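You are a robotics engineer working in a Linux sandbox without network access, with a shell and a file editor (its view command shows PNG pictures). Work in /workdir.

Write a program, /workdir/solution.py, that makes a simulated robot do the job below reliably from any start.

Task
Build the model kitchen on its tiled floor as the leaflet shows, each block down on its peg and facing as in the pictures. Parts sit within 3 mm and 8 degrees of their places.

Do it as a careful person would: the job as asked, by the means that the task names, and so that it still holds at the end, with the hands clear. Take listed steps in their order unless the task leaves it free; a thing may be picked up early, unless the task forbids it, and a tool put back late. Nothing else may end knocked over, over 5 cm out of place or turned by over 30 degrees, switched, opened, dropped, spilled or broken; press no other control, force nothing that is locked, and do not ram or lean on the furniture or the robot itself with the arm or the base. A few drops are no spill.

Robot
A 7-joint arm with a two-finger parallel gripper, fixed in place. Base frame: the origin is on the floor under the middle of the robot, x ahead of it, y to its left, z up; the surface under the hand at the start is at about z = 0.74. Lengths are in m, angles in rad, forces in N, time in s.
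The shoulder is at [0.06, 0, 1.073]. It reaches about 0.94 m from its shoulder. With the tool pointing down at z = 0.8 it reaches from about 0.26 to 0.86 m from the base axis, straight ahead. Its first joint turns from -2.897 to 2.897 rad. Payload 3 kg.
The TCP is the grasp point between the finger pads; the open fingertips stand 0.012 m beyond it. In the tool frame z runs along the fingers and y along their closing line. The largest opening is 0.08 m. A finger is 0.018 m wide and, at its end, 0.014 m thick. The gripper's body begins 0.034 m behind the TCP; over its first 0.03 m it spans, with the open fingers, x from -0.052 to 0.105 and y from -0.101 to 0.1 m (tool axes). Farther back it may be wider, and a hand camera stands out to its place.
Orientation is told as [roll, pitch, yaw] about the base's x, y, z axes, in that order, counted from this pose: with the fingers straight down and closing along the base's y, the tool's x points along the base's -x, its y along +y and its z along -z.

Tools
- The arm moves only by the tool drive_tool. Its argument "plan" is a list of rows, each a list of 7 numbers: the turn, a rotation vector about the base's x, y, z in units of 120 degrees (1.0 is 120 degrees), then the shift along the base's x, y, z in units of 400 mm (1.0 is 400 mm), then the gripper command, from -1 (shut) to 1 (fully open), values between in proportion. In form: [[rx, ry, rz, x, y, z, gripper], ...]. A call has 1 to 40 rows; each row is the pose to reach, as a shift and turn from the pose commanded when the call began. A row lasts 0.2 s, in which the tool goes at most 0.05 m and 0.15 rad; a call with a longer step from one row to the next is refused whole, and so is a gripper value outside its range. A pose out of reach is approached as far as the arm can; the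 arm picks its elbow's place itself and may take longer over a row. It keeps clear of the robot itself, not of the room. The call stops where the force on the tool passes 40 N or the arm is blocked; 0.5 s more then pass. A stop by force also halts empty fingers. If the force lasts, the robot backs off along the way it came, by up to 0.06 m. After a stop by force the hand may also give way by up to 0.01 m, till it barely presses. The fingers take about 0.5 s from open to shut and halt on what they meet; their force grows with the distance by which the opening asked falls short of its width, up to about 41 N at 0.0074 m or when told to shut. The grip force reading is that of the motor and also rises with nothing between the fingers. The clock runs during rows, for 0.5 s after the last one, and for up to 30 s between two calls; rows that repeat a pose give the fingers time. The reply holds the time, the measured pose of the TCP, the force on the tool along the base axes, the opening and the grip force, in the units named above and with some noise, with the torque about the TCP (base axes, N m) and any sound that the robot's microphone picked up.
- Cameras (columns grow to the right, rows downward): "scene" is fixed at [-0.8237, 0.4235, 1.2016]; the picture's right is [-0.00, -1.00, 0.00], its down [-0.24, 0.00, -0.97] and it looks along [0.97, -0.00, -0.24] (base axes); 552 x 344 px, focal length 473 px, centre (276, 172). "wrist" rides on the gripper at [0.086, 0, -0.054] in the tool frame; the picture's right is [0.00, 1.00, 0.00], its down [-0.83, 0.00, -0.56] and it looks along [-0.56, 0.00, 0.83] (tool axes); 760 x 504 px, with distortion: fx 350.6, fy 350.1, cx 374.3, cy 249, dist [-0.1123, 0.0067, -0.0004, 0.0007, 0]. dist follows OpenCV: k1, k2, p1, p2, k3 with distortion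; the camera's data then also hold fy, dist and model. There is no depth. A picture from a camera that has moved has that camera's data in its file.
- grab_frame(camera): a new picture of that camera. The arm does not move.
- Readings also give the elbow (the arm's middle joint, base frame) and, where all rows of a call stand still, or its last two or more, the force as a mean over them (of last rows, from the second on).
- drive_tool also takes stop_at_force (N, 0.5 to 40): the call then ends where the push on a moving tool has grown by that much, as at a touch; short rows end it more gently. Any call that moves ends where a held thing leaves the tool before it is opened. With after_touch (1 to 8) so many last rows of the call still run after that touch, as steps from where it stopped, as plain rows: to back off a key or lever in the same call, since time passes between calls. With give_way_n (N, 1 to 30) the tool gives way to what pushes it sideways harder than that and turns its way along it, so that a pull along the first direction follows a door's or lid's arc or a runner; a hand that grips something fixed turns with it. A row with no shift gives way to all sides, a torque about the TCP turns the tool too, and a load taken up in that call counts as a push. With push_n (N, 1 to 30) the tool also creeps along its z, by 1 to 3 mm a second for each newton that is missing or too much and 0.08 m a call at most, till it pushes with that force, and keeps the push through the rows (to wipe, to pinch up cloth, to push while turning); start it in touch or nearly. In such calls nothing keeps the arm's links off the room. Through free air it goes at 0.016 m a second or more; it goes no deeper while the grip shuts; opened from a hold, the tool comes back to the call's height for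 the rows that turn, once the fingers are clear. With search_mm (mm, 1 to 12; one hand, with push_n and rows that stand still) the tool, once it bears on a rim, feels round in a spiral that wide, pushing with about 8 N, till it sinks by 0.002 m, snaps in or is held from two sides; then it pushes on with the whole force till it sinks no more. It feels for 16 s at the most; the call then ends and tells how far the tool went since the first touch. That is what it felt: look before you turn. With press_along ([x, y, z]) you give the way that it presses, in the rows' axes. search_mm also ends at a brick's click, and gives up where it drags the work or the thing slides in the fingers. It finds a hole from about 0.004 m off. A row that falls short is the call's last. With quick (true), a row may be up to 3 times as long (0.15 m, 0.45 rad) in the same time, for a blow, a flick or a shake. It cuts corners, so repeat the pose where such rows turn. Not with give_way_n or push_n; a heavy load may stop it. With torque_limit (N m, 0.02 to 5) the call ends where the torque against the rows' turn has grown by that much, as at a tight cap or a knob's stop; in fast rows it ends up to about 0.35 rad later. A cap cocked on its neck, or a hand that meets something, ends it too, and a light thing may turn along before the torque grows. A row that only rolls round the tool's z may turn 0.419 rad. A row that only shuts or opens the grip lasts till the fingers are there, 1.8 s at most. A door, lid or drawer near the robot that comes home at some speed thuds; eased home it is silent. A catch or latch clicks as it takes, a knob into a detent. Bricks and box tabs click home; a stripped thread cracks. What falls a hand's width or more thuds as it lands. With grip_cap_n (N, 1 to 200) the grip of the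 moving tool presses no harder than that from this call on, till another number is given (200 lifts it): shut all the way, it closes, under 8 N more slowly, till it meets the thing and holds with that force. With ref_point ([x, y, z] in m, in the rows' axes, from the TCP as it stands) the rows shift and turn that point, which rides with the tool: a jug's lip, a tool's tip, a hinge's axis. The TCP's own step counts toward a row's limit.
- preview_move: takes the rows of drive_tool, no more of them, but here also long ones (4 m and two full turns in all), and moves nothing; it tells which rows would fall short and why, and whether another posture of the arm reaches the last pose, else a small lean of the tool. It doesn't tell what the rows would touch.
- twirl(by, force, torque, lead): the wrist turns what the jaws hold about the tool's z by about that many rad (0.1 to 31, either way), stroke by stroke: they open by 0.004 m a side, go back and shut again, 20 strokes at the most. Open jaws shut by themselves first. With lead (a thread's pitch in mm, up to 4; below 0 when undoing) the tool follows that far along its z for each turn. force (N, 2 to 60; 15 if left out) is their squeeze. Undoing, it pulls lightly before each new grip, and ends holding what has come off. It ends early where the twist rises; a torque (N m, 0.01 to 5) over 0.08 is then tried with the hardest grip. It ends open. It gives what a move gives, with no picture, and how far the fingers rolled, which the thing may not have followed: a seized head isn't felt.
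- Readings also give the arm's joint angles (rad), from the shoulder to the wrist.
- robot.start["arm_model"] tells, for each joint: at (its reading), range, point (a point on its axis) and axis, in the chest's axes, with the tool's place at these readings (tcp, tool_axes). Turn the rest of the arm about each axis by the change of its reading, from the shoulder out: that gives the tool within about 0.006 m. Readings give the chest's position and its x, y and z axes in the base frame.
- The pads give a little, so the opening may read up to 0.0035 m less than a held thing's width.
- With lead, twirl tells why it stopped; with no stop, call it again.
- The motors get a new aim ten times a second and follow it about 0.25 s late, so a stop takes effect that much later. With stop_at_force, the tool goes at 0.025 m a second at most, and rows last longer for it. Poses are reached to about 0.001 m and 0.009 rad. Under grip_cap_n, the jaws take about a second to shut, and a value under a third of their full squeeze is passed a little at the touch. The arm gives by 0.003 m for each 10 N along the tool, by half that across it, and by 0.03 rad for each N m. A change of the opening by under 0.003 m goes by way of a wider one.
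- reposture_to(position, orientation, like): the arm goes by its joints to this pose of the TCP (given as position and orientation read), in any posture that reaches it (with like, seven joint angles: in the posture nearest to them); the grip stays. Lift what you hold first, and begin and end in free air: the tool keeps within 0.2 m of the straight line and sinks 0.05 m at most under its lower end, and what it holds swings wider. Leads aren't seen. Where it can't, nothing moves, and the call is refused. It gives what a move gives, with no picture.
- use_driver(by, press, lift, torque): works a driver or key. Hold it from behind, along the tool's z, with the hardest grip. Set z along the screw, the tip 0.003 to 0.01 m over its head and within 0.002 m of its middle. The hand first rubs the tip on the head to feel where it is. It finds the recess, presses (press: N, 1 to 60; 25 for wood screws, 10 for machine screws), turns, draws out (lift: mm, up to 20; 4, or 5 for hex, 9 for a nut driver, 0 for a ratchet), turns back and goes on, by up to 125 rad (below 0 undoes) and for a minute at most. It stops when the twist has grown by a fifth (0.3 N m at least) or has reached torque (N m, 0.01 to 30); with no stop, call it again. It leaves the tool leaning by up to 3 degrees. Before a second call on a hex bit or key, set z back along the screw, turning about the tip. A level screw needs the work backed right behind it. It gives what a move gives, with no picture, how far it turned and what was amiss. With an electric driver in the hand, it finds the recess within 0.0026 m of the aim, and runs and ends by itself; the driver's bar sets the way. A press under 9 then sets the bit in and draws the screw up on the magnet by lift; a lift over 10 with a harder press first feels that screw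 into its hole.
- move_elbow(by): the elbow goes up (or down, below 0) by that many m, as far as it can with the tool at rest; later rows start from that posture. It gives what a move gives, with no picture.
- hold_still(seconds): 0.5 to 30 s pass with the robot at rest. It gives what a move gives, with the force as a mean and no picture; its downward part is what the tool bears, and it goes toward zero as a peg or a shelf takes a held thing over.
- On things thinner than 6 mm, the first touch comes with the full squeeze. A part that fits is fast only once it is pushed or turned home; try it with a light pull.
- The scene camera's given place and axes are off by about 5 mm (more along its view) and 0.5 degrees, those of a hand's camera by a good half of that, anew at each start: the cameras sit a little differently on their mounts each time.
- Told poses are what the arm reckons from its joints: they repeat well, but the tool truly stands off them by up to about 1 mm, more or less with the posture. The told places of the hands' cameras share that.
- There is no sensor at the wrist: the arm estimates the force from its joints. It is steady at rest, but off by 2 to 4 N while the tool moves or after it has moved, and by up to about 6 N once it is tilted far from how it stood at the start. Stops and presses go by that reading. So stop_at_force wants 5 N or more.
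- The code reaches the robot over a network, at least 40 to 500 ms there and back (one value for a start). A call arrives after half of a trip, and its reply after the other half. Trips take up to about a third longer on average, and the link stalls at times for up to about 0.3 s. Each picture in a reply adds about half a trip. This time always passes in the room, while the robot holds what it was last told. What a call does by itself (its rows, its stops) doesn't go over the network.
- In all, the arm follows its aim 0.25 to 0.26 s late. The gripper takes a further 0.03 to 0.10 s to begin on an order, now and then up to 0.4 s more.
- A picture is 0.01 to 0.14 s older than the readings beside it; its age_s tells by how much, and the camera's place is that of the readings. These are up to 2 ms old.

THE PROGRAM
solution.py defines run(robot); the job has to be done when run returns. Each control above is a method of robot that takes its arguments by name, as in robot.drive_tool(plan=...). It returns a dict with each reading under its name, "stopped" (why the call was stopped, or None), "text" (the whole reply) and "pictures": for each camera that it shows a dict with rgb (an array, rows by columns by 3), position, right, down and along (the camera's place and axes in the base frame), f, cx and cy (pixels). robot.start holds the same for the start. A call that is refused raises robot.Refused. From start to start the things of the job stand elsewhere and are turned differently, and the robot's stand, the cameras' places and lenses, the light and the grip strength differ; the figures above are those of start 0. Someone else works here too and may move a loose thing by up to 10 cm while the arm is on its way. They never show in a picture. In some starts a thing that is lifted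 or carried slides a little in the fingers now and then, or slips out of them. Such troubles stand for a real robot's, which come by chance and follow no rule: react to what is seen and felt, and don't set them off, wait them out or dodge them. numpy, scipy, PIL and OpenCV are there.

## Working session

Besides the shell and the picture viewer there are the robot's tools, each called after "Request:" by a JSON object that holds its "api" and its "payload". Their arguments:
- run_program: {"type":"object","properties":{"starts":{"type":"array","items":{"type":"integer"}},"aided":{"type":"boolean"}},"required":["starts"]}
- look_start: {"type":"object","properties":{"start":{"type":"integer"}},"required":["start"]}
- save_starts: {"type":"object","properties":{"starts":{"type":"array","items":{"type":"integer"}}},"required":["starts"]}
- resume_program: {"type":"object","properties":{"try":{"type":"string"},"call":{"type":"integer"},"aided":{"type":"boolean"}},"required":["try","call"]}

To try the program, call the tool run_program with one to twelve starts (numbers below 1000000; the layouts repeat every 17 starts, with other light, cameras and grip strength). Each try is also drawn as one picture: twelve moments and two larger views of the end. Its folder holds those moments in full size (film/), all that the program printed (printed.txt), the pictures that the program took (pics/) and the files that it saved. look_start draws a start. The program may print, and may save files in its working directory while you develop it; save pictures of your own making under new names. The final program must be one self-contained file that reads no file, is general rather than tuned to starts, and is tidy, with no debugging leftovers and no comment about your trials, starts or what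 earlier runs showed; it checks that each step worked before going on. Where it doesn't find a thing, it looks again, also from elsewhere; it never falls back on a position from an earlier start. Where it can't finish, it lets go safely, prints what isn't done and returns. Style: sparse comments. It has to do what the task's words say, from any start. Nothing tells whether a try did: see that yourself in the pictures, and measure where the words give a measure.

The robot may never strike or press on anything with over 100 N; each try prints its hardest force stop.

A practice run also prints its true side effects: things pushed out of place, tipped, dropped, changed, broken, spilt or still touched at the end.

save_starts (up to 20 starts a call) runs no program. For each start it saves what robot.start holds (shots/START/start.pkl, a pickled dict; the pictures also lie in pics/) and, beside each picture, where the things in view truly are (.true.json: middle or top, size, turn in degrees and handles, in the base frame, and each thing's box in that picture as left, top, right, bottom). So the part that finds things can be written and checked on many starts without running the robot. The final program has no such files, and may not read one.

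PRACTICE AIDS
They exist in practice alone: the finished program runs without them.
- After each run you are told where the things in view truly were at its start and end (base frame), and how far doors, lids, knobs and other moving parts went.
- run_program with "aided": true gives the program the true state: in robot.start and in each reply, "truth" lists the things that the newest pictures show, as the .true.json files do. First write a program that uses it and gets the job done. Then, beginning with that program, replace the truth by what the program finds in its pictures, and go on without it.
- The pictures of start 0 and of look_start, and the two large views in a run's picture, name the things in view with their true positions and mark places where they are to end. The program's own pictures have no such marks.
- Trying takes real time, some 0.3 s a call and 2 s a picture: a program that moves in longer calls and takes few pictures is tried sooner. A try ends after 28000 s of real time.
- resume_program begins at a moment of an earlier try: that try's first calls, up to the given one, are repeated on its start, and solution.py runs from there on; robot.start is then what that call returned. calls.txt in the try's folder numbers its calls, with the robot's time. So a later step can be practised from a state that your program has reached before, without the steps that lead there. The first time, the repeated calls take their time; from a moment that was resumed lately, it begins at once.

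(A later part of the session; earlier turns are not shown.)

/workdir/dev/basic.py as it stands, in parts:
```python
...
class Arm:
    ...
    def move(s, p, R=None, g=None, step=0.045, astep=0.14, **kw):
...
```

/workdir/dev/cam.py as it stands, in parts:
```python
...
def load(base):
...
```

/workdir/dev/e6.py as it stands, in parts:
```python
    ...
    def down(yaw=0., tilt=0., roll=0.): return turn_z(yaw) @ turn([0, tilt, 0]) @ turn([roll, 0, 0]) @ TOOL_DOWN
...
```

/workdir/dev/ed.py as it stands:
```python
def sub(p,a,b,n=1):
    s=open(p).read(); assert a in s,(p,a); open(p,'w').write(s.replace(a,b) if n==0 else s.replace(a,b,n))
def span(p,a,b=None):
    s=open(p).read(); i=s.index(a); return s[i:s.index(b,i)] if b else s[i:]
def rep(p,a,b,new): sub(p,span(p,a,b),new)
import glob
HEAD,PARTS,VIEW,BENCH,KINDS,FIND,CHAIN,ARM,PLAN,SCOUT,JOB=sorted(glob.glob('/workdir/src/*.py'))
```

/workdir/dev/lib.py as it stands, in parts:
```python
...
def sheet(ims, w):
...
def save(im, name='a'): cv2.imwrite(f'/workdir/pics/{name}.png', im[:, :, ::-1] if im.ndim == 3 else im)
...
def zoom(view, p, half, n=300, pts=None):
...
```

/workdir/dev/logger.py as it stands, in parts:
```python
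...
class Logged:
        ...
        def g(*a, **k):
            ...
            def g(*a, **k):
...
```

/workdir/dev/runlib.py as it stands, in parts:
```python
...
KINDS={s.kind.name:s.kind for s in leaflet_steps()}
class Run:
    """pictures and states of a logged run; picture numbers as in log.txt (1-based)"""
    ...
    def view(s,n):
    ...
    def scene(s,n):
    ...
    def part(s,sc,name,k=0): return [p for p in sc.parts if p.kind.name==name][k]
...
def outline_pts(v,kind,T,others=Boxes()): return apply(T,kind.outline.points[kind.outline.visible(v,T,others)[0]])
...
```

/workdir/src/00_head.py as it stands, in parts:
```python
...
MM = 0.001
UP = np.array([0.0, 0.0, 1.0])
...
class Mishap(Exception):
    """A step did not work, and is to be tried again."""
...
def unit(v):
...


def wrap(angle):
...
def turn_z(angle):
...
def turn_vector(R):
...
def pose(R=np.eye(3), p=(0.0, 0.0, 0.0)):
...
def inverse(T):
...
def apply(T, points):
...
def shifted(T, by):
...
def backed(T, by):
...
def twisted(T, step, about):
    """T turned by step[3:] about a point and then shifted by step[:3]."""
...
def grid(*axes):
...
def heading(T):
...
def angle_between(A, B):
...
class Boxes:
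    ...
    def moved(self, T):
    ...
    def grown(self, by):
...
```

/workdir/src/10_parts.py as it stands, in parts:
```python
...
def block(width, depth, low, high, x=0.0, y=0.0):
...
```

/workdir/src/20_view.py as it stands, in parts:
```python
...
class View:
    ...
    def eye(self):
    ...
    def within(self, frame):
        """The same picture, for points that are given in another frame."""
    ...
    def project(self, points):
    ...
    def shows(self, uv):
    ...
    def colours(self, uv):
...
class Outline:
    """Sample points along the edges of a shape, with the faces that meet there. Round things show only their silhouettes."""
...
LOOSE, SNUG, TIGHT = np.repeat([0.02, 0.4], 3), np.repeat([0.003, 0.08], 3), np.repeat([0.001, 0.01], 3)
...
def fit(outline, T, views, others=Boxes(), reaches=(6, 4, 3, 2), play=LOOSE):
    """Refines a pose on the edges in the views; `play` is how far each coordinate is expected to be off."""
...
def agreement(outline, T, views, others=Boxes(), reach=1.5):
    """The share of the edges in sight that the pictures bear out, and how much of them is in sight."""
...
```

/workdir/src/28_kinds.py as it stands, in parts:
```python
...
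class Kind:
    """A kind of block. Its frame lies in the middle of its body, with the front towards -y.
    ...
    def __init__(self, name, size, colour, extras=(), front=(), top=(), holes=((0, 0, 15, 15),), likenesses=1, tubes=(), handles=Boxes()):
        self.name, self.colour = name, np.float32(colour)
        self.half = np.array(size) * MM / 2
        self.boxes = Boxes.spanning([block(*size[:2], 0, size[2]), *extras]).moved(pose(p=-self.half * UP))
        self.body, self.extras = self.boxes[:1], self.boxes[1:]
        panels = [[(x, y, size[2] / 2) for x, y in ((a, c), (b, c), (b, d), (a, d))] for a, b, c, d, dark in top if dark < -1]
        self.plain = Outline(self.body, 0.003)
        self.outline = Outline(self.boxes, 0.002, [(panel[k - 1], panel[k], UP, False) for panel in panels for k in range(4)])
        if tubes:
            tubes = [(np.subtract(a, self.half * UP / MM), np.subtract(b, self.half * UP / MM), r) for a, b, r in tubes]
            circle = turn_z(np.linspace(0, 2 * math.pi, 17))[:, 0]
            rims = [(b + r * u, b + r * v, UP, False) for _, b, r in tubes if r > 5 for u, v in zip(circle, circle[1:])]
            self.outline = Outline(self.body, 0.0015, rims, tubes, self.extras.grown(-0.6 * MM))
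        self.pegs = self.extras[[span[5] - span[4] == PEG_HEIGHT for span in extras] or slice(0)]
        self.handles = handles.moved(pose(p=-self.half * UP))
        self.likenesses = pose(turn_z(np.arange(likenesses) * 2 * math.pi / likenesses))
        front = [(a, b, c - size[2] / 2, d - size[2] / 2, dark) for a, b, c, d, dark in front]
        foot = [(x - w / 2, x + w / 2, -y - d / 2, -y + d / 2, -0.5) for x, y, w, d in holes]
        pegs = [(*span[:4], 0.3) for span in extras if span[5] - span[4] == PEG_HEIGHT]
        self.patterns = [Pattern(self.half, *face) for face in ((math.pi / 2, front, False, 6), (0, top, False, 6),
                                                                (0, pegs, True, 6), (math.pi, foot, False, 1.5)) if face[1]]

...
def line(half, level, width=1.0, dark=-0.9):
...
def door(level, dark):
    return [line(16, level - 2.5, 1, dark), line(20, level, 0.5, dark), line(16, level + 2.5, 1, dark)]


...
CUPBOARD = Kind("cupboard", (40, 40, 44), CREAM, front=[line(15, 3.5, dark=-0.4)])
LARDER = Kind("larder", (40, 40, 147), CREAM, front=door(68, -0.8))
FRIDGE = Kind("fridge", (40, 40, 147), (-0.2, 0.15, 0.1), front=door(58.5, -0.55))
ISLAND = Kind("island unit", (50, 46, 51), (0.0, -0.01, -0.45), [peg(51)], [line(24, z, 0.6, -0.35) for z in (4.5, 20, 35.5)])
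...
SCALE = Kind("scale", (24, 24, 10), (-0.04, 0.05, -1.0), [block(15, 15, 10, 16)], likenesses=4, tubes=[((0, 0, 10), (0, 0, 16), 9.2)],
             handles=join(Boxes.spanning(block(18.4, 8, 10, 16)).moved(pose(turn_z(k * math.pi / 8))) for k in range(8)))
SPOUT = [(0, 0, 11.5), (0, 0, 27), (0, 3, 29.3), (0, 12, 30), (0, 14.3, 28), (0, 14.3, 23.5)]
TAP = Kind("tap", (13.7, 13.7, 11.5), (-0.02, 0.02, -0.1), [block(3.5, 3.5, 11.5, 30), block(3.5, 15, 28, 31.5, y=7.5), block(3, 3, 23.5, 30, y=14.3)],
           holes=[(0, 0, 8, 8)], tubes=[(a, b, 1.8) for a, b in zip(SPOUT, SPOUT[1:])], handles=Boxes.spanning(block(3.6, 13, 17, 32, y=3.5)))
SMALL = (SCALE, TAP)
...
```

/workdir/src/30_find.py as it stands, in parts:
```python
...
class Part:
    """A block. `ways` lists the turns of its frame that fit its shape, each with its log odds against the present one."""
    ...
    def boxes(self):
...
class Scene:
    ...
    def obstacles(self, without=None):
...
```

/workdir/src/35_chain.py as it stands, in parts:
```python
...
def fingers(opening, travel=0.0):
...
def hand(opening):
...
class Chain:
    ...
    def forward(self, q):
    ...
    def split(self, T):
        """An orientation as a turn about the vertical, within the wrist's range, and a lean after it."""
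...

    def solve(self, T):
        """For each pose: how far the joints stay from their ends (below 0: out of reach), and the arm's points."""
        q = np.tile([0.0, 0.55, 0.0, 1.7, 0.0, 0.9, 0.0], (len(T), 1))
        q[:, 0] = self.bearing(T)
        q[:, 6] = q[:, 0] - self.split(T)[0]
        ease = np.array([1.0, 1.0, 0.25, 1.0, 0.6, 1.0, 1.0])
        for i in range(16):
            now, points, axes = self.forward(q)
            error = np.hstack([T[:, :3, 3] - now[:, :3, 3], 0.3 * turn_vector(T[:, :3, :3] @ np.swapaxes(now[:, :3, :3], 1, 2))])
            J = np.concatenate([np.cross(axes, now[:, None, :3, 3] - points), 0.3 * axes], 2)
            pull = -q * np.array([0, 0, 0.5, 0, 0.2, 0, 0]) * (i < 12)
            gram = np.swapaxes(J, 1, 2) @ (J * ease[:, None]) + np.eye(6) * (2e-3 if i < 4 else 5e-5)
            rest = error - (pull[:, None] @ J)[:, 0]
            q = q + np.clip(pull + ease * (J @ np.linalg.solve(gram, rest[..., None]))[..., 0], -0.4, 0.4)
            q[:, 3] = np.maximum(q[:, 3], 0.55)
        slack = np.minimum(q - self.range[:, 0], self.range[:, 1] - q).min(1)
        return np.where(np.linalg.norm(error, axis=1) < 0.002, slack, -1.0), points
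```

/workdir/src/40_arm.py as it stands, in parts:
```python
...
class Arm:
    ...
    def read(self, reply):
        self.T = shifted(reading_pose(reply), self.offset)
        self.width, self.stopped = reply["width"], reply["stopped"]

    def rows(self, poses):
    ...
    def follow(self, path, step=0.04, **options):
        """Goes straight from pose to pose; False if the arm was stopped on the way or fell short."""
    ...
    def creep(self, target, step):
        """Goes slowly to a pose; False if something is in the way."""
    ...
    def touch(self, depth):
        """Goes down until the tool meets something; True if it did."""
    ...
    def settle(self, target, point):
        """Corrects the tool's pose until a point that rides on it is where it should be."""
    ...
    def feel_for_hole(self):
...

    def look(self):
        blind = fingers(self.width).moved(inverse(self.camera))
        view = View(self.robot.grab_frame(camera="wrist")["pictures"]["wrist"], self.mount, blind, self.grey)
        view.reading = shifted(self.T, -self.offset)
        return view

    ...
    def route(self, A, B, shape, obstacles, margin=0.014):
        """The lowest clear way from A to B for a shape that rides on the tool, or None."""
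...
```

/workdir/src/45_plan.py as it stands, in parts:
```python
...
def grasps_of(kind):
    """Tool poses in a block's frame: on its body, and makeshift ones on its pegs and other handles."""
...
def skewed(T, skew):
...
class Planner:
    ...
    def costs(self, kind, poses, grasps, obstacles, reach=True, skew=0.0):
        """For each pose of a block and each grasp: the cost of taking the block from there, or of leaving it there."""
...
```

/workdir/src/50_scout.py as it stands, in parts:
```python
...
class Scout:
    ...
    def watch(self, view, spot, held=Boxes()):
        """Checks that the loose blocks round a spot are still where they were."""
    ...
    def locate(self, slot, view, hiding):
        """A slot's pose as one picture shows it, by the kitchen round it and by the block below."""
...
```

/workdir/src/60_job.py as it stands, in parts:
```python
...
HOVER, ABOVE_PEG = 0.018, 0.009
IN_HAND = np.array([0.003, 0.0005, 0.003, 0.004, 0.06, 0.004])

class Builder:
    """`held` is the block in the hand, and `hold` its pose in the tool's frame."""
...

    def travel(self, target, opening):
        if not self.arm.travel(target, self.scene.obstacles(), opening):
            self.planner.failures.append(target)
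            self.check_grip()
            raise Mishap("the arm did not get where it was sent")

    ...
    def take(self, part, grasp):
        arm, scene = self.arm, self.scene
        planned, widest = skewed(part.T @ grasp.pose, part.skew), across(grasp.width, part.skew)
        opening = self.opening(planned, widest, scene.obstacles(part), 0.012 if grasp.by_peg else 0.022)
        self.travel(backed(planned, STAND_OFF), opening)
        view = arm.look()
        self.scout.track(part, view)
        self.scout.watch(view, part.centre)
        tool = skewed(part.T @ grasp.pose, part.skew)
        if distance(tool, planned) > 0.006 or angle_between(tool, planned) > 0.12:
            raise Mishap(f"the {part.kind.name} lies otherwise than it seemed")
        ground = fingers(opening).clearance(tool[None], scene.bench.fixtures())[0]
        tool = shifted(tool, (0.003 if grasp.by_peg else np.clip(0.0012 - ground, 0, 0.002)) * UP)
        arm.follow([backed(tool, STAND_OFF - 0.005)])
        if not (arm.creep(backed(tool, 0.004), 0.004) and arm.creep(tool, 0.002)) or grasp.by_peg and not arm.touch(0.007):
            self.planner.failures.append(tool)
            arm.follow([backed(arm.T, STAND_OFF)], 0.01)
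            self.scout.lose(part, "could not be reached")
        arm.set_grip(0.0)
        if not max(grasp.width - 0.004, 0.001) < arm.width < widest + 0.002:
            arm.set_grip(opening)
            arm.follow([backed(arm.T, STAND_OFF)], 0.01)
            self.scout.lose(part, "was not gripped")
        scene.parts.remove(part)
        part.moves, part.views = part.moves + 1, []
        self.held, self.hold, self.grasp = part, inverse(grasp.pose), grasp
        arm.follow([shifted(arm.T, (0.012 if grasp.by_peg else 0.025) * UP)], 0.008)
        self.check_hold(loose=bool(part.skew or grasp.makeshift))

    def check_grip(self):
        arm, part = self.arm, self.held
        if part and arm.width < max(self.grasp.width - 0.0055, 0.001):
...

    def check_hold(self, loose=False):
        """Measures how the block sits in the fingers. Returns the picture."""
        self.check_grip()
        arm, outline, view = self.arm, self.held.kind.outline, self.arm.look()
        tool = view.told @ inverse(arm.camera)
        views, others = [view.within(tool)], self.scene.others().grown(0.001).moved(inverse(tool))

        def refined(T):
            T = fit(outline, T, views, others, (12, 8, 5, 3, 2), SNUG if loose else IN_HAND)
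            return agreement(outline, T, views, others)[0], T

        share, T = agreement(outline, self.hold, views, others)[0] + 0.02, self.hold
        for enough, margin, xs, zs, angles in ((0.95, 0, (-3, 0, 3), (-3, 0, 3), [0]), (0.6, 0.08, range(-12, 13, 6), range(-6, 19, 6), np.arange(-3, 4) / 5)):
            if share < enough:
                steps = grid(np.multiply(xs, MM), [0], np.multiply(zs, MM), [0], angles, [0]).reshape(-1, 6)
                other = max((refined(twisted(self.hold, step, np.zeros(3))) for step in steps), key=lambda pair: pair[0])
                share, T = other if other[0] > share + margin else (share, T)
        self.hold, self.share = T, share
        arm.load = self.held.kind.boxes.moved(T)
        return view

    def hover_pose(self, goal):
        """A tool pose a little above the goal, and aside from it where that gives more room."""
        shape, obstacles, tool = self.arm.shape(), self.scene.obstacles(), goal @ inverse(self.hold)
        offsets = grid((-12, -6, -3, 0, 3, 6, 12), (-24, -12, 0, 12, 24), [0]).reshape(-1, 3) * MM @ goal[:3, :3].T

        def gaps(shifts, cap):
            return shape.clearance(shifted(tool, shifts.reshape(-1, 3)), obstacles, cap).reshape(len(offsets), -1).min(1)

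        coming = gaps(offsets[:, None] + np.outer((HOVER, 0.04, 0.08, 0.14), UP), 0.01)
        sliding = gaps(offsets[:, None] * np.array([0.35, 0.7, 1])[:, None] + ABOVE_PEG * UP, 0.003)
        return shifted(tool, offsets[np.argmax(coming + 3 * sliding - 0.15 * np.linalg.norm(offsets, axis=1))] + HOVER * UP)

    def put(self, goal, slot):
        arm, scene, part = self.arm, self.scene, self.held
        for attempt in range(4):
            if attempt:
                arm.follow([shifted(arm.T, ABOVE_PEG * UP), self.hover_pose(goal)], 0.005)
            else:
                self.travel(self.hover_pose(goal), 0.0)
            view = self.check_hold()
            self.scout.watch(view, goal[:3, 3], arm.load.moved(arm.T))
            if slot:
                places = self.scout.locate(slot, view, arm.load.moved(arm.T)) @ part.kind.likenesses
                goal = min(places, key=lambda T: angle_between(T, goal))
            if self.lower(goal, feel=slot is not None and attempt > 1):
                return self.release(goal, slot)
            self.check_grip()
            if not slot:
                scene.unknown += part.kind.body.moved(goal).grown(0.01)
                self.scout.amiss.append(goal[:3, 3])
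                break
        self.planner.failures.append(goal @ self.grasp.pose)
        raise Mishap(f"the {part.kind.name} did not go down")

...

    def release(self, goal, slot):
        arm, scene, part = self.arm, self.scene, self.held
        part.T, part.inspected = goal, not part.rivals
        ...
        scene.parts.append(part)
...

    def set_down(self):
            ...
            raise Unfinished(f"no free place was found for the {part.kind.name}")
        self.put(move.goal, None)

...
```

View /workdir/pics/a.png

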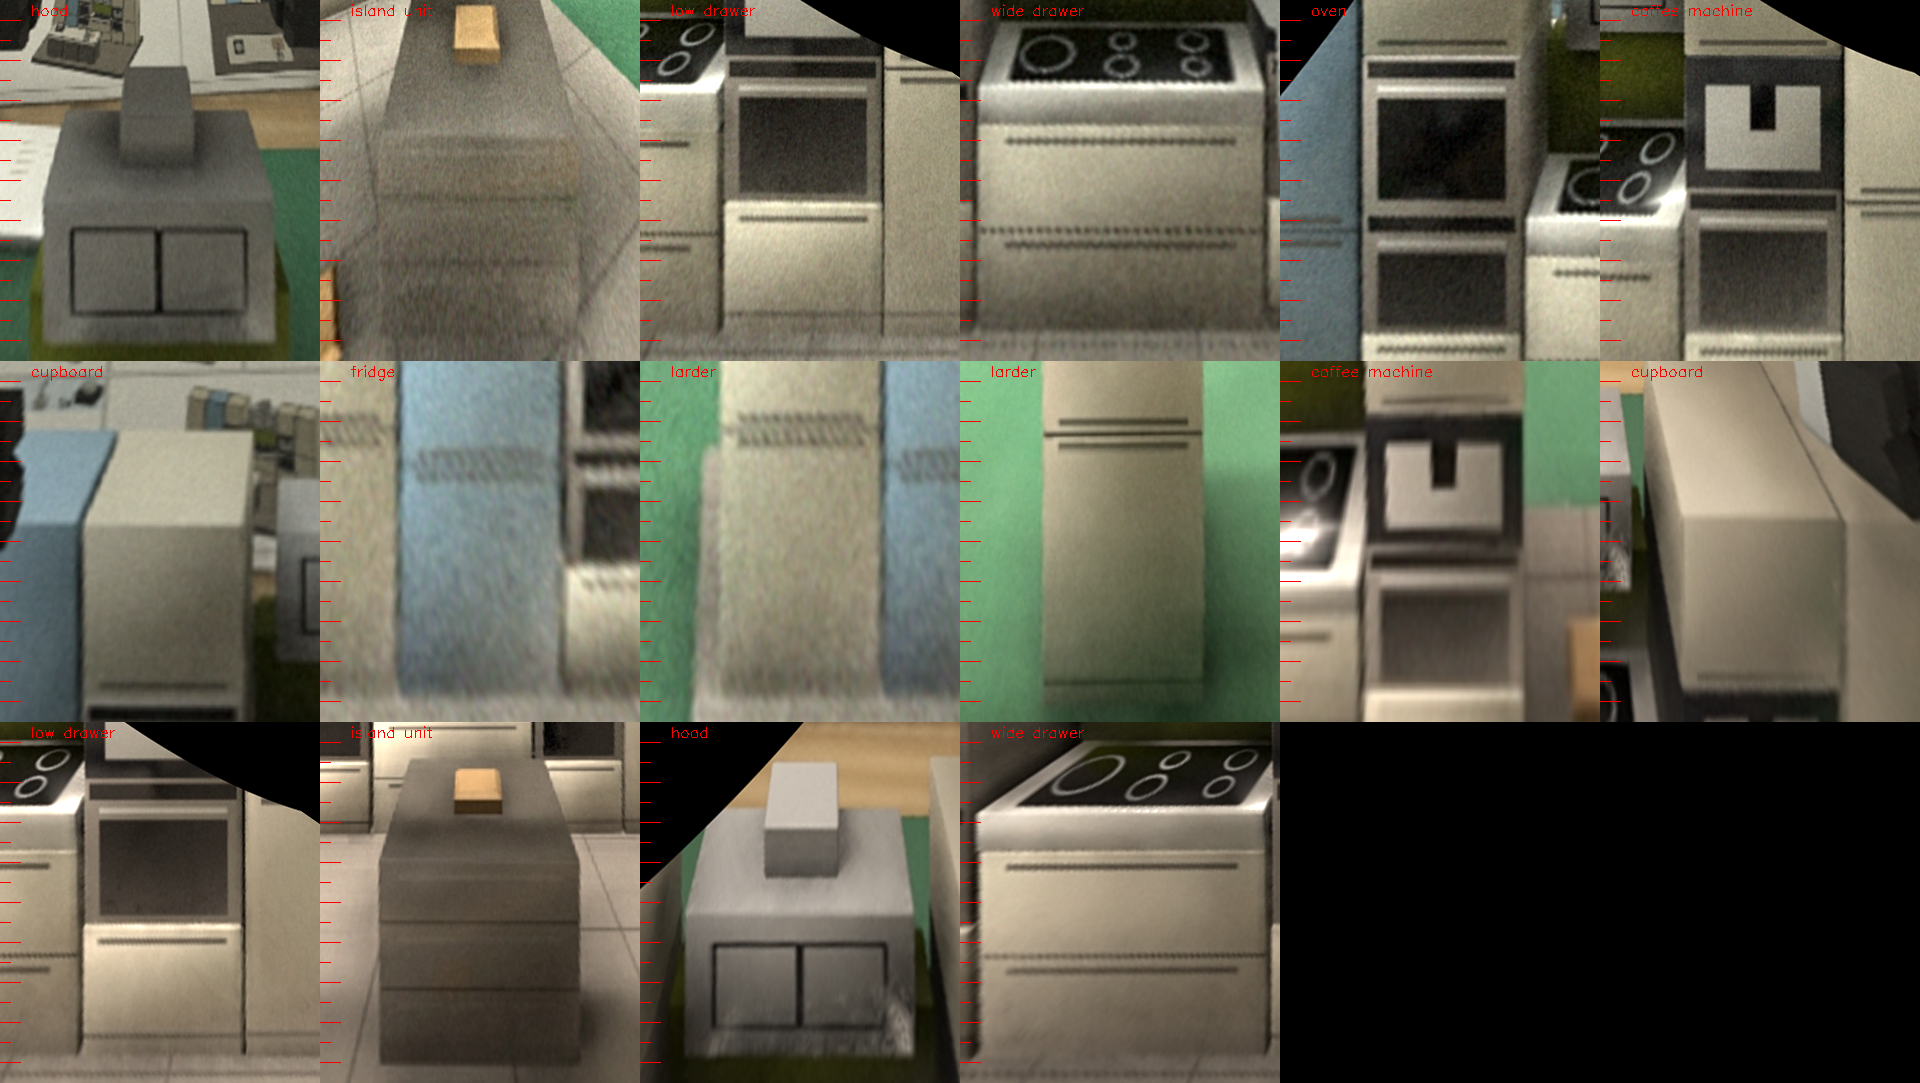

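```bash
cd /workdir; cat > /tmp/a.py <<'E'
exec(open('/workdir/dev/runlib.py').read())
for name in ('014_start11','014_start2','014_start4'):
  R=Run(name); prev=None
  for n,st in sorted(R.states.items()):
    if st['held'] in ('larder','fridge') and prev!=st['held']:
        v=R.view(n); T=v.told@inverse(R.L['camera'])@st['hold']; k=KINDS[st['held']]; h=k.half
        e=apply(inverse(T),v.eye)
        if -e[1]>0.05:
            zs=np.arange(-.004,.151,.0001)
            P=apply(T,grid(np.linspace(-.01,.01,9),[-h[1]],zs-h[2])[:,0]); uv=v.project(P); c=v.colours(uv).mean((0,2)); ok=v.shows(uv).all(0)
            dip=ndimage.gaussian_filter1d(c,12)-ndimage.gaussian_filter1d(c,1); g=np.abs(ndimage.gaussian_filter1d(c,2,order=1))
            pk=np.flatnonzero((dip==ndimage.maximum_filter1d(dip,15))&(dip>4)&ok)
            print(name,n,st['held'],'seen',zs[ok].min(),zs[ok].max(),'dips',np.round(zs[pk]*1000,1),np.round(dip[pk]),'foot',round(zs[g[:65].argmax()]*1000,1),'top',round(zs[-70+g[-70:].argmax()]*1000,1))
    prev=st['held']
E
python3 /tmp/a.py
```

```text
014_start11 76 fridge seen 0.04489999999999991 0.15089999999999973 dips [ 55.1  58.1  61.1 147.7] [ 7.  9.  7. 11.] foot -1.9 top 147.1
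014_start11 94 larder seen -0.004 0.1122999999999998 dips [-0.9  5.8 64.2 67.2 70.1] [12. 42. 17. 28. 17.] foot -0.4 top 149.6
014_start4 182 larder seen 0.00799999999999998 0.12389999999999979 dips [64.7 67.6 70.6] [24. 47. 35.] foot -0.1 top 149.0
```

```bash
cd /workdir; cat > /tmp/e.py <<'E'
exec(open('/workdir/dev/ed.py').read())
sub(KINDS,'''    return [line(16, level - 2.5, 1, dark), line(20, level, 0.5, dark), line(16, level + 2.5, 1, dark)]''',
 '''    return [line(16, level - 3, 1, dark), line(20, level, 0.5, dark), line(16, level + 3, 1, dark), line(20, 5.4, 0.4, -0.5)]''')
sub(KINDS,'door(68, -0.8)','door(67.5, -0.8)'); sub(KINDS,'door(58.5, -0.55)','door(58.3, -0.55)')
sub(KINDS,'''        self.plain = Outline(self.body, 0.003)
        self.outline = Outline(self.boxes, 0.002, [(panel[k - 1], panel[k], UP, False) for panel in panels for k in range(4)])
''','''        lines = [(panel[k - 1], panel[k], UP, False) for panel in panels for k in range(4)]
        seams = [[(x, -size[1] / 2, (c + d - size[2]) / 2) for x in (a, b)] for a, b, c, d, _ in front if d - c < 0.55]
        self.plain, self.outline = Outline(self.body, 0.003), Outline(self.boxes, 0.002, lines)
        self.seamed = Outline(self.boxes, 0.002, lines + [(*seam, (0, -1, 0), True) for seam in seams])
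''')
sub(KINDS,"            self.outline = Outline(self.body, 0.0015,","            self.outline = self.seamed = Outline(self.body, 0.0015,")
sub(KINDS,'''TAP = Kind("tap", (13.7, 13.7, 11.5)''','''TAP = Kind("tap", (14, 14, 11.8)''')
sub(KINDS,"[block(3.5, 3.5, 11.5, 30), block(3.5, 15, 28, 31.5, y=7.5), block(3, 3, 23.5, 30, y=14.3)]","[block(3.8, 3.8, 11.8, 30), block(3.8, 15, 28, 31.8, y=7.5), block(3.4, 3.4, 23.5, 30, y=14.3)]")
sub(KINDS,"(a, b, 1.8)","(a, b, 2.0)"); sub(KINDS,"block(3.6, 13, 17, 32, y=3.5)","block(4, 13, 17, 32, y=3.5)"); sub(KINDS,"[(0, 0, 11.5), (0, 0, 27)","[(0, 0, 11.8), (0, 0, 27)")

sub(CHAIN,'''        slack = np.minimum(q - self.range[:, 0], self.range[:, 1] - q).min(1)
''','''        wrist = q[:, 5] * np.cos(q[:, 4])  # the wrist turns over where this passes 0
        slack = np.minimum(np.minimum(q - self.range[:, 0], self.range[:, 1] - q).min(1), wrist)
''')
sub(ARM,'''        self.width, self.stopped = reply["width"], reply["stopped"]
''','''        self.width, self.stopped, self.joints = reply["width"], reply["stopped"], np.array(reply["joint angles"])
''')
rep(ARM,'    def travel(self','    def look(self','''    def straighten(self):
        """Brings the arm back to the posture that the plans assume: the elbow up and the wrist not turned over."""
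        points = self.chain.forward(self.joints[None])[1][0] - self.chain.shoulder
        if abs(unit(np.cross(points[5], UP)) @ points[3]) > 0.05:
            self.read(self.robot.move_elbow(by=0.3))
        if abs(self.joints[2]) > 1.9 or self.joints[3] < 0.5 or abs(self.joints[4]) > 1.9 or self.joints[5] < -0.35:
            for _ in range(25):
                if self.T[2, 3] < self.chain.shoulder[2] + 0.03:
                    self.follow([shifted(self.T, 0.06 * UP)])
            bearing = float(self.chain.bearing(self.T))
            place = self.chain.shoulder + (0.5 * math.cos(bearing), 0.5 * math.sin(bearing), 0.08)
            self.read(self.robot.reposture_to(position=place.tolist(), orientation=[0, 0, bearing], like=[bearing, 0, 0, 1.8, 0, 1.3, 0]))

    def travel(self, target, obstacles, opening):
        """Goes clear of the obstacles to a pose; False if there is no way or the arm did not get there."""
        self.straighten()
        shape = self.shape() if len(self.load) else hand(min(opening, self.width)) + fingers(max(opening, self.width))
        path = self.route(self.T, target, shape, obstacles)
        if path is None:
            return False
        self.grip = opening
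        return self.follow(path[np.r_[0, :len(path) - 1, -2, -1, -1]])

''')

sub(JOB,"grasp.by_peg and not arm.touch(0.007)","grasp.by_peg and not arm.touch(0.012)")
sub(JOB,'''        self.held, self.hold, self.grasp = part, inverse(grasp.pose), grasp
''','''        self.held, self.hold, self.grasp = part, inverse(grasp.pose), grasp
        if not part.skew:
            actual = inverse(arm.T) @ part.T
            pitch = turn_vector(actual[:3, :3] @ grasp.pose[:3, :3]) * (0, 1, 0)
            self.hold = twisted(self.hold, np.r_[(actual - self.hold)[:3, 3] * (1, 0, 1), pitch], self.hold[:3, 3])
''')
sub(JOB,"IN_HAND = np.array([0.003, 0.0005, 0.003, 0.004, 0.06, 0.004])","IN_HAND, SLID = np.array([[0.0005, 0.0005, 0.001, 0.004, 0.02, 0.004], [0.0015, 0.0005, 0.004, 0.004, 0.08, 0.004]])")
rep(JOB,'    def check_hold(self','    def hover_pose','''    def check_hold(self, loose=False):
        """Measures how the block sits in the fingers, where it may have slid down. Returns the picture."""
        self.check_grip()
        arm, view = self.arm, self.arm.look()
        tool = view.told @ inverse(arm.camera)
        level = pose(turn_z(math.atan2(-tool[0, 1], tool[1, 1])), tool[:3, 3])
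        outline, before = self.held.kind.seamed, inverse(level) @ tool @ self.hold
        views, others = [view.within(level)], self.scene.others().grown(0.001).moved(inverse(level))

        def rated(T, reaches, play):
            T = fit(outline, T, views, others, reaches, SNUG if loose else play)
            x, _, z = (T - before)[:3, 3]
            return agreement(outline, T, views, others)[0] - min(20 * math.hypot(x, max(z, 0)), 0.15), T

        share, T = rated(before, (6, 4, 3, 2), IN_HAND)
        for enough, xs, drops, angles in ((0.85, [0], (2, 4, 7, 10), [0]), (0.62, range(-12, 13, 6), range(0, 31, 6), np.arange(-3, 4) / 5)):
            if share < enough:
                steps = grid(np.multiply(xs, MM), [0], np.multiply(drops, -MM), [0], angles, [0]).reshape(-1, 6)
                other = max((rated(twisted(before, step, np.zeros(3)), (12, 8, 5, 3, 2), SLID) for step in steps), key=lambda pair: pair[0])
                share, T = other if other[0] > share + 0.08 else (share, T)
        self.hold, self.share = inverse(tool) @ level @ T, share
        arm.load = self.held.kind.boxes.moved(self.hold)
        return view

''')
E
python3 /tmp/e.py
cat > dev/hold.py <<'E'
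exec(open('/workdir/dev/runlib.py').read())
import re
for name in sys.argv[1:]:
    R=Run(name); prev=None
    B=Builder.__new__(Builder); B.check_grip=lambda:None
    for n,st in sorted(R.states.items()):
        if st['held']:
            if prev!=st['held']:
                if prev is None and 'line' in dir() and False: pass
                h0=st['hold']; B.hold=h0; txt=''; k=0
            k+=1
            if k<=3:
                B.arm=R.arm(n); v=R.view(n); B.arm.look=lambda:v; B.scene=R.scene(n); B.held=Part(KINDS[st['held']],np.eye(4))
                t=time.time(); B.check_hold()
                old=R.states.get(n+1,st)['hold']
                f=lambda h:f"{(h-h0)[0,3]*1e3:5.1f}{(h-h0)[2,3]*1e3:5.1f}{np.degrees(turn_vector(h[:3,:3]@h0[:3,:3].T))[1]:5.1f}"
                txt+=f" | {B.share:.2f} {f(B.hold)} old {f(old)}"
        elif prev: print(name[4:],n,f'{prev[:10]:10}',txt)
        prev=st['held']
E
(python3 dev/hold.py 013_start0 014_start1 014_start2 014_start3 > /tmp/h1.txt &  python3 dev/hold.py 013_start5 014_start4 014_start10 014_start11 > /tmp/h2.txt; wait); cat /tmp/h1.txt /tmp/h2.txt | python3 -c "
import sys,re,numpy as np
n=0
for l in sys.stdin:
    P=[np.array(re.findall(r'-?\d+\.\d+',p),float) for p in l.split('|')[1:]]; n+=1
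    if any(p[0]<.6 or np.abs(p[1:3]).max()>1.5 or np.abs(p[1:3]-p[4:6]).max()>1.0 for p in P) or 'tap' in l: print(l.rstrip()[:150])
print(n)"
```

```text
start0 29 wide drawe  | 0.81  -0.4 -0.8 -0.4 old  -0.5 -0.8 -0.4 | 0.58  -0.5 -0.8 -0.4 old  -0.5 -0.8 -0.4
start0 47 hob         | 0.68   1.0 -1.8  2.6 old   0.2 -0.9  2.1 | 0.73   1.5 -2.1  3.1 old   0.2 -0.8  2.1 | 0.74   1.6 -2.2  3.1 old   0.2 -0.8  2.1
start0 112 island uni  | 0.58  -1.5 -0.5  0.2 old  -1.5 -0.5  0.2 | 0.63  -1.2 -0.7 -0.1 old  -1.2 -0.7 -0.2
start0 125 island top  | 0.83  -0.9 -0.0  0.2 old  -1.0 -0.0  0.1 | 0.80  -1.2  0.1  0.1 old  -1.1 -1.2 -0.9
start0 143 tap         | 0.73  -0.2 -0.6 -0.5 old   0.9 -1.3 -1.3 | 0.82  -0.3 -0.8 -0.7 old  -0.4 -0.7 -1.8
start1 110 larder      | 0.71  -1.4 10.2  0.5 old  -1.6 -3.8  0.2
start1 164 tap         | 0.69  -0.5 -0.9 -0.0 old   0.6 -1.8  0.0 | 0.82  -0.7 -0.9 -0.5 old   0.6 -1.8  0.0 | 0.82  -0.8 -0.9 -0.8 old   0.6 -1.8  0.
start2 28 wide drawe  | 0.59  -0.8 -0.7 -0.6 old  -1.0 -0.6  1.1 | 0.71  -0.9 -0.6  0.2 old  -1.0 -0.6  1.1
start2 79 fridge      | 0.84  -0.3 -0.4  0.2 old  -3.4 -1.3  0.1 | 0.90  -0.3 -0.2  0.2 old  -0.3 -0.2  0.2
start2 140 island top  | 0.62   1.3 -0.6 -6.1 old  -1.6 -0.7  0.1 | 0.78  -1.5 -0.9  0.1 old  -1.6 -0.7  0.1
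start2 152 tap         | 0.61   0.1 -0.6  0.9 old   2.6 -2.3  2.4 | 0.80   0.3 -0.7  1.7 old   2.6 -2.3  2.4
start2 159 scale       | 0.59   0.2 -1.8  0.3 old   1.5 -2.6  0.5 | 0.62   0.1 -1.7  0.2 old  -0.2 -1.8 -1.1
start3 29 wide drawe  | 0.47  -0.9  9.3 -1.3 old  -4.2 14.0 -0.2 | 0.60  -4.2 14.2  0.1 old  -4.2 14.0 -0.2
start3 63 hood        | 0.59  -4.1 19.5-12.4 old  -4.0 19.3-12.2 | 0.75  -4.0 19.5-12.2 old  -4.0 19.3-12.2
start4 91 splashback  | 0.63  -0.9 -0.8 -0.3 old  -0.7  0.7  4.5 | 0.87  -0.7 -0.9 -0.9 old  -0.7 -1.0 -0.9
start4 100 hood        | 0.72  -1.4 21.9  0.7 old  -1.4 21.8  0.7 | 0.70  -1.4 21.9  1.0 old  -1.4 21.8  0.7
start4 158 larder      | 0.64  -4.6  2.9 -0.3 old  -4.8  2.1 -1.1 | 0.73  -4.5  3.1 -0.1 old  -4.5  3.0 -0.2
start4 184 larder      | 0.91   0.1 -0.1 -0.2 old   2.1  0.4 -0.2 | 0.81   0.7 -1.1  1.8 old   5.8  0.1  1.8
start4 249 tap         | 0.72  -0.3 -0.5 -0.7 old   0.4 -1.1  1.3 | 0.70  -0.3 -0.6 -0.9 old   1.8 -2.1  1.6 | 0.63  -0.2 -0.6 -0.9 old   5.1 -4.0  2.
start4 269 tap         | 0.56   0.1 -0.4  0.3 old  -1.7  0.4  2.9 | 0.73   0.3 -0.7  1.5 old   6.7 -5.0  4.2 | 0.74   0.2 -0.7  1.8 old   2.7 -2.5  2.
start11 54 oven        | 0.58  -1.2 -0.1 -0.1 old  -1.5  0.2  0.2 | 0.63  -1.2 -0.1 -0.0 old  -1.2 -0.1 -0.0
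135
```

```bash
cd /workdir; cat > /tmp/a.py <<'E'
exec(open('/workdir/dev/runlib.py').read())
ims=[]
for name,ns in (('013_start0',(44,45)),('014_start2',(157,158)),):
    R=Run(name)
    for n in ns:
        st=R.states[n+1 if R.states[n+1]['held'] else n]; k=KINDS[st['held']]
        v=R.view(n); T=v.told@inverse(R.L['camera'])@st['hold']
        ims.append(zoom(v,T[:3,3],k.half.max()*1.45,760,outline_pts(v,k,T)))
save(sheet(ims,2))
E
python3 /tmp/a.py; grep -n -A22 "take <hob" runs/013_start0/log.txt | grep "#" | cut -c1-180
```

```text
225:# take <hob (-254.2,-122.3,-11.6 y-29.8 t16.0) riv0> grasp(w40 c0.33 at[-4.  0. 10.] z[ 0.  0. -1.] x[ 1. -0.  0.])
228-#     refit (-255.4,-121.7,-14.7 y-28.4 t18.8) 0.7897
229-# track <hob (-255.4,-121.7,-14.7 y-28.4 t18.8) riv0>  => None 
237-# check_hold  =>  share 0.67 d [ 0.2 -0.6 -0.9] rot [-0.1  2.1  0.2]
238-# put (20.5,62.0,57.0 y0.0 t0.0) slot
241-# check_hold  =>  share 0.63 d [ 0.2 -0.6 -0.8] rot [-0.2  2.1  0.2]
242-# locate slot   => (20.5,61.9,57.0 y0.1 t0.3) 
243-#     locate share [  0.72 261.5 ]
```

View /workdir/pics/a.png

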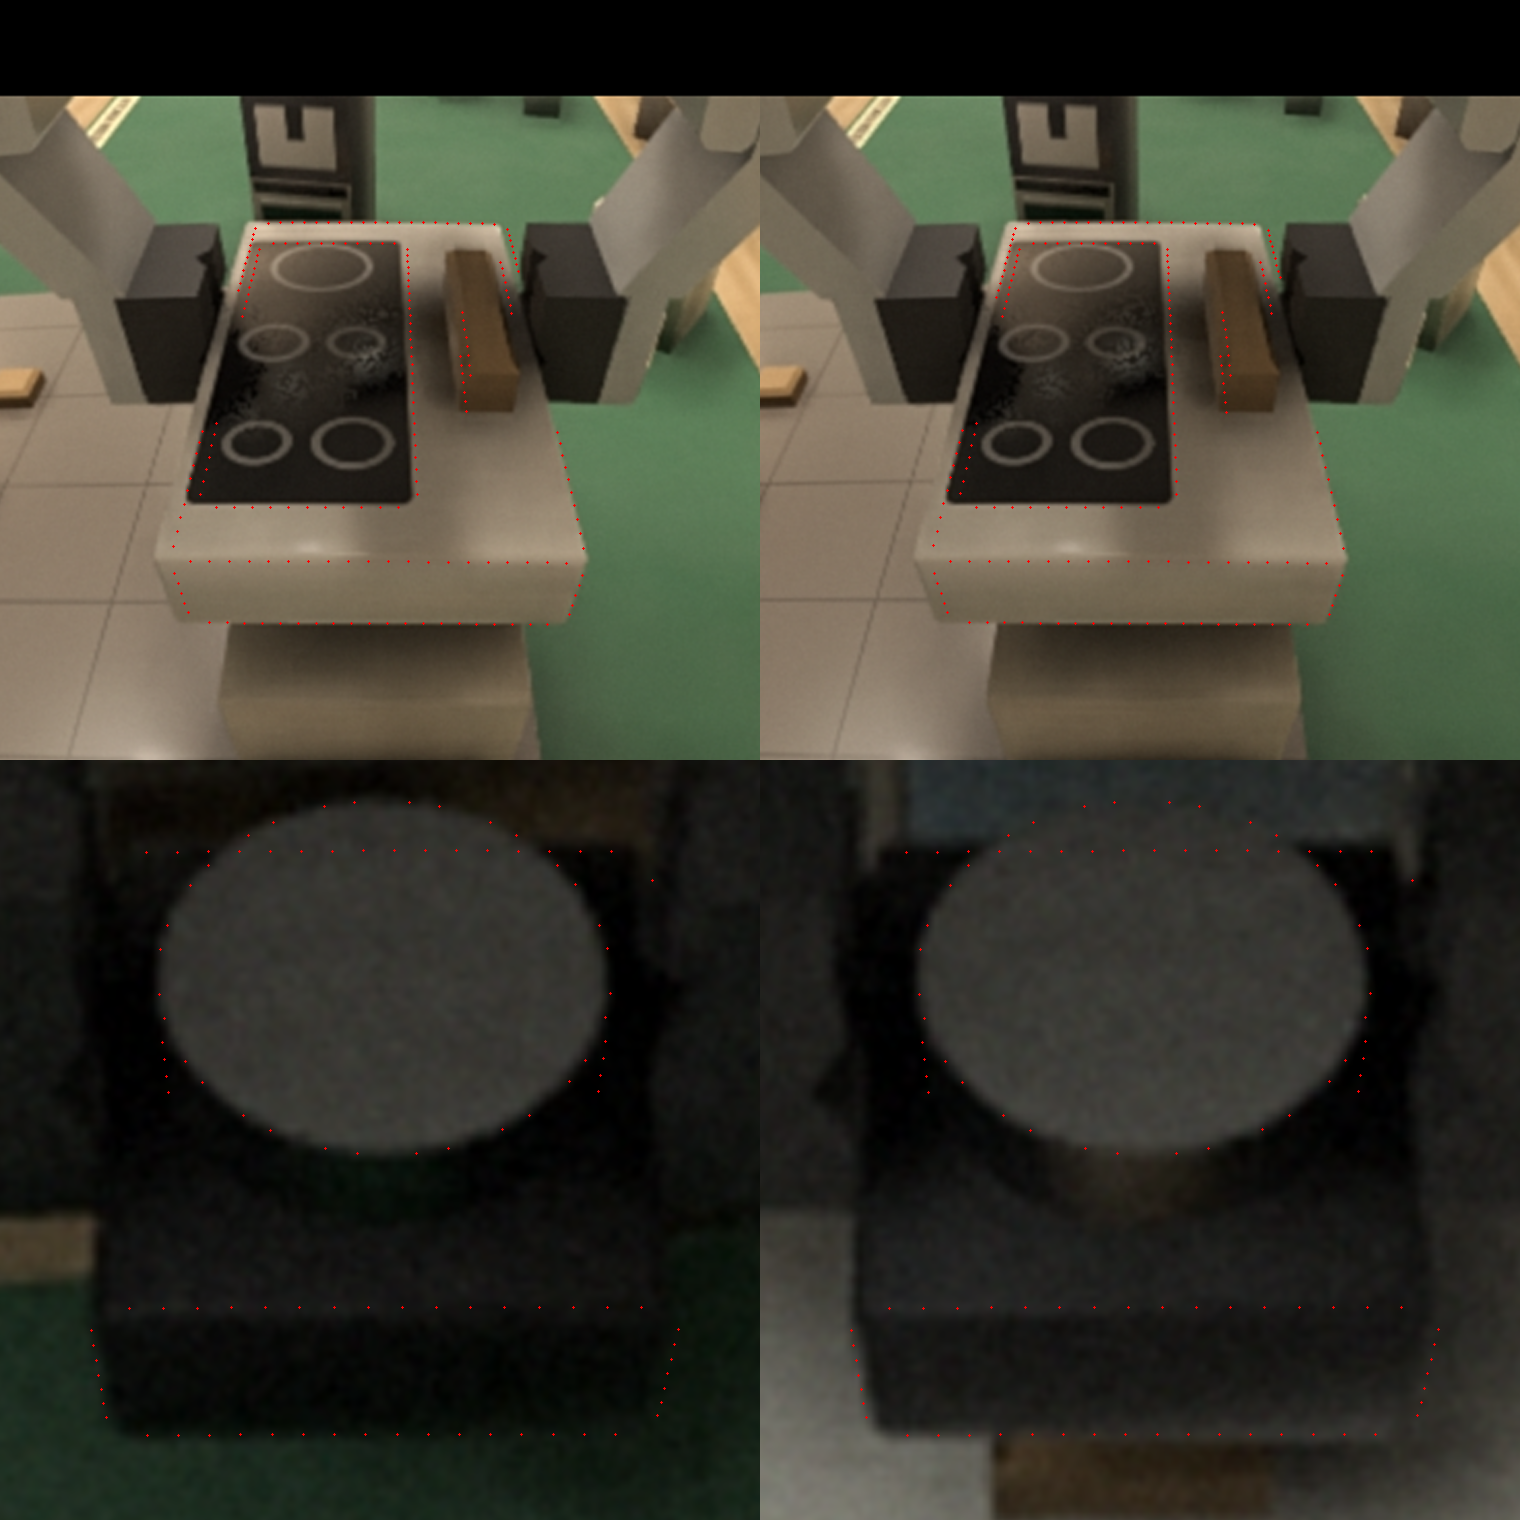

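```bash
cd /workdir; cat > /tmp/e.py <<'E'
exec(open('/workdir/dev/ed.py').read())
rep(JOB,'        share, T = rated(before, (6','        self.hold, self.share','''        share, T = rated(before, (8, 5, 3, 2), IN_HAND)
        least = share + 0.07
        for enough, xs, drops, angles in ((0.85, (-2, 0, 2), (0, 3, 6, 10), [0]), (0.62, range(-12, 13, 4), range(0, 31, 5), np.arange(-3, 4) / 5)):
            for step in grid(np.multiply(xs, MM), [0], np.multiply(drops, -MM), [0], angles, [0]).reshape(-1, 6) if share < enough else ():
                other = rated(twisted(before, step, np.zeros(3)), (12, 8, 5, 3, 2), SLID)
                share, T = other if other[0] > max(share, least) else (share, T)
''')
rep(JOB,'    def put(self','    def release','''    def put(self, goal, slot, leeway=0.006):
        """Takes the block to a slot or a free place, where it may come to bear `leeway` higher than expected."""
        arm, scene, part = self.arm, self.scene, self.held
        for attempt in range(4):
            if attempt:
                arm.follow([shifted(arm.T, ABOVE_PEG * UP), self.hover_pose(goal)], 0.005)
            else:
                self.travel(self.hover_pose(goal), 0.0)
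            view = self.check_hold()
            self.scout.watch(view, goal[:3, 3], arm.load.moved(arm.T))
            if slot:
                places = self.scout.locate(slot, view, arm.load.moved(arm.T)) @ part.kind.likenesses
                goal = min(places, key=lambda T: angle_between(T, goal))
            if self.lower(goal, feel=slot is not None and attempt > 1) < (0.0025 if slot else leeway):
                return self.release(goal, slot)
            if not slot:
                scene.unknown += part.kind.body.moved(goal).grown(0.01)
                self.scout.amiss.append(goal[:3, 3])
                break
        self.planner.failures.append(goal @ self.grasp.pose)
        raise Mishap(f"the {part.kind.name} did not go down")

    def lower(self, goal, feel):
        """Lowers the block until it bears, and tells how far above the goal that is."""
        arm, tool = self.arm, goal @ inverse(self.hold)
        above = shifted(tool, ABOVE_PEG * UP)
        aside = (apply(arm.T, self.hold[:3, 3]) - goal[:3, 3]) * (1, 1, 0)
        if arm.creep(shifted(above, aside), 0.003) and arm.creep(above, 0.003):
            arm.settle(above, apply(self.hold, -self.held.kind.half * UP))
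            for _ in range(3):
                before = arm.T[2, 3]
                touched = arm.touch(before - tool[2, 3] + 0.015)
                if not touched or arm.T[2, 3] < tool[2, 3] + 0.0012 or arm.T[2, 3] > before - 0.0004:
                    break
            if feel and arm.T[2, 3] > tool[2, 3] + 0.0025:
                arm.feel_for_hole()
        self.check_grip()
        return arm.T[2, 3] - tool[2, 3]

''')
sub(JOB,"        self.put(move.goal, None)","        self.put(move.goal, None, HOVER - 0.003)")
E
python3 /tmp/e.py
cat > /tmp/a.py <<'E'
exec(open('/workdir/dev/runlib.py').read())
R=Run('014_start1'); sc=R.scene(167); arm=R.arm(167); p=R.part(sc,'scale')
p.T=sc.bench.floor@pose(turn_z(math.radians(-126.8)),(.4315,.172,-.0098))
print('r',np.linalg.norm((p.centre-arm.chain.shoulder)[:2]),'bearing',math.degrees(wrap(arm.chain.bearing(p.T)-heading(p.T))))
P=Planner(arm,sc); G=grasps_of(SCALE); ob=sc.obstacles(p)
for lo in (.66,.55):
  arm.chain.range[3,0]=lo
  for skew in (0,.25,-.25,.5,-.5):
    c=P.costs(SCALE,p.T[None],G,ob,False,skew)[0]; ok=np.flatnonzero(np.isfinite(c))
    tools=skewed(p.T@G.pose[ok],skew)
    # wrist distance
    w=(tools@pose(p=(0,0,-.21)))[:,:3,3]-arm.chain.shoulder
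    d=np.linalg.norm(w,axis=1); o=np.argsort(d)[:3]
    sl=np.array([arm.chain.solve(t)[0] for t in (tools[o],backed(tools[o],.06),shifted(tools[o],.04*UP))]).T
    print(lo,skew,len(ok),[(round(d[k],3),round(math.degrees(math.acos(-tools[k,2,2]))),round(G.contact[ok[k]],2),s.round(2)) for k,s in zip(o,sl)])
E
python3 /tmp/a.py
```

```text
r 0.8822546751791653 bearing -178.0644425033316
0.66 0 202 [(np.float64(0.743), 45, np.float64(0.2), array([ 0.05, -0.11,  0.05])), (np.float64(0.744), 45, np.float64(0.22), array([ 0.06, -0.11,  0.05])), (np.float64(0.747), 45, np.float64(0.2), array([ 0.08, -0.1 ,  0.07]))]
0.66 0.25 112 [(np.float64(0.747), 45, np.float64(0.2), array([-0.19, -0.11, -0.17])), (np.float64(0.747), 45, np.float64(0.22), array([-0.19, -0.12, -0.17])), (np.float64(0.751), 45, np.float64(0.2), array([-0.17, -0.14, -0.16]))]
0.66 -0.25 193 [(np.float64(0.75), 45, np.float64(0.2), array([0.15, 0.  , 0.14])), (np.float64(0.75), 45, np.float64(0.22), array([0.15, 0.  , 0.15])), (np.float64(0.754), 45, np.float64(0.2), array([0.14, 0.02, 0.16]))]
0.66 0.5 93 [(np.float64(0.761), 45, np.float64(0.2), array([-0.68, -0.91, -0.67])), (np.float64(0.762), 45, np.float64(0.22), array([-0.67, -0.91, -0.67])), (np.float64(0.766), 45, np.float64(0.2), array([-0.64, -0.89, -0.64]))]
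0.66 -0.5 190 [(np.float64(0.767), 45, np.float64(0.2), array([0.09, 0.2 , 0.23])), (np.float64(0.767), 45, np.float64(0.22), array([0.08, 0.2 , 0.23])), (np.float64(0.771), 45, np.float64(0.2), array([0.01, 0.21, 0.18]))]
0.55 0 202 [(np.float64(0.743), 45, np.float64(0.2), array([ 0.05, -0.11,  0.05])), (np.float64(0.744), 45, np.float64(0.22), array([ 0.06, -0.11,  0.05])), (np.float64(0.747), 45, np.float64(0.2), array([ 0.08, -0.1 ,  0.07]))]
0.55 0.25 112 [(np.float64(0.747), 45, np.float64(0.2), array([-0.19, -0.11, -0.17])), (np.float64(0.747), 45, np.float64(0.22), array([-0.19, -0.12, -0.17])), (np.float64(0.751), 45, np.float64(0.2), array([-0.17, -0.14, -0.16]))]
0.55 -0.25 193 [(np.float64(0.75), 45, np.float64(0.2), array([0.15, 0.  , 0.14])), (np.float64(0.75), 45, np.float64(0.22), array([0.15, 0.  , 0.15])), (np.float64(0.754), 45, np.float64(0.2), array([0.18, 0.02, 0.16]))]
0.55 0.5 93 [(np.float64(0.761), 45, np.float64(0.2), array([-0.68, -0.91, -0.67])), (np.float64(0.762), 45, np.float64(0.22), array([-0.67, -0.91, -0.67])), (np.float64(0.766), 45, np.float64(0.2), array([-0.64, -0.89, -0.64]))]
0.55 -0.5 190 [(np.float64(0.767), 45, np.float64(0.2), array([0.2, 0.2, 0.3])), (np.float64(0.767), 45, np.float64(0.22), array([0.19, 0.2 , 0.3 ])), (np.float64(0.771), 45, np.float64(0.2), array([0.12, 0.21, 0.29]))]
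```

```bash
cd /workdir; cat > /tmp/a.py <<'E'
exec(open('/workdir/dev/runlib.py').read())
import inspect as I, textwrap
src=open('/workdir/src/35_chain.py').read(); src=src[src.index('    def solve'):].replace('-1.0), points','-1.0), q'); exec(textwrap.dedent(src)); 
R=Run('014_start1'); sc=R.scene(167); arm=R.arm(167); p=R.part(sc,'scale')
p.T=sc.bench.floor@pose(turn_z(math.radians(-126.8)),(.4315,.172,-.0098))
print(p.centre,arm.chain.shoulder,math.degrees(heading(p.T)),math.degrees(arm.chain.bearing(p.T)))
P=Planner(arm,sc); G=grasps_of(SCALE); ob=sc.obstacles(p)
for skew in (0,-.25):
    c=P.costs(SCALE,p.T[None],G,ob,False,skew)[0]; ok=np.flatnonzero(np.isfinite(c))
    tools=skewed(p.T@G.pose[ok],skew)
    w=(tools@pose(p=(0,0,-.21)))[:,:3,3]-arm.chain.shoulder
    d=np.linalg.norm(w,axis=1); o=np.argsort(d)[:2]
    for k in o: print(tools[k][:3,:3].T.round(2).ravel(),*solve(arm.chain,np.array([tools[k],backed(tools[k],.06)])))
E
python3 /tmp/a.py
```

```text
[0.9305 0.1435 0.7564] [ 0.06   -0.0001  1.0731] -172.56872868486178 9.366828811806585
[ 0.7   0.09  0.71  0.13 -0.99 -0.    0.7   0.09 -0.71] [ 0.0531 -0.1089] [[ 0.1799  1.3932 -0.0393  0.9104 -0.0542  0.0531 -3.0286]
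 [ 0.2086  1.1021 -0.0587  1.3645 -0.0033 -0.1089 -3.0633]]
[ 0.7   0.09  0.71  0.13 -0.99 -0.    0.7   0.09 -0.71] [ 0.0553 -0.108 ] [[ 0.1796  1.3967 -0.0389  0.9047 -0.0546  0.0554 -3.0285]
 [ 0.2084  1.1041 -0.0587  1.3616 -0.0037 -0.108  -3.0629]]
[ 0.7  -0.08  0.71 -0.12 -0.99 -0.    0.7  -0.08 -0.71] [0.1513 0.0029] [[ 0.2367  1.3958 -0.1943  0.8584 -0.5173  0.1741 -2.266 ]
 [ 0.41    1.1298 -0.3769  1.3148 -0.4371  0.0032 -2.2119]]
[ 0.7  -0.08  0.71 -0.12 -0.99 -0.    0.7  -0.08 -0.71] [0.1534 0.004 ] [[ 0.2355  1.3993 -0.1925  0.8525 -0.5168  0.1765 -2.268 ]
 [ 0.4085  1.1314 -0.3756  1.3117 -0.4392  0.0044 -2.2106]]
```

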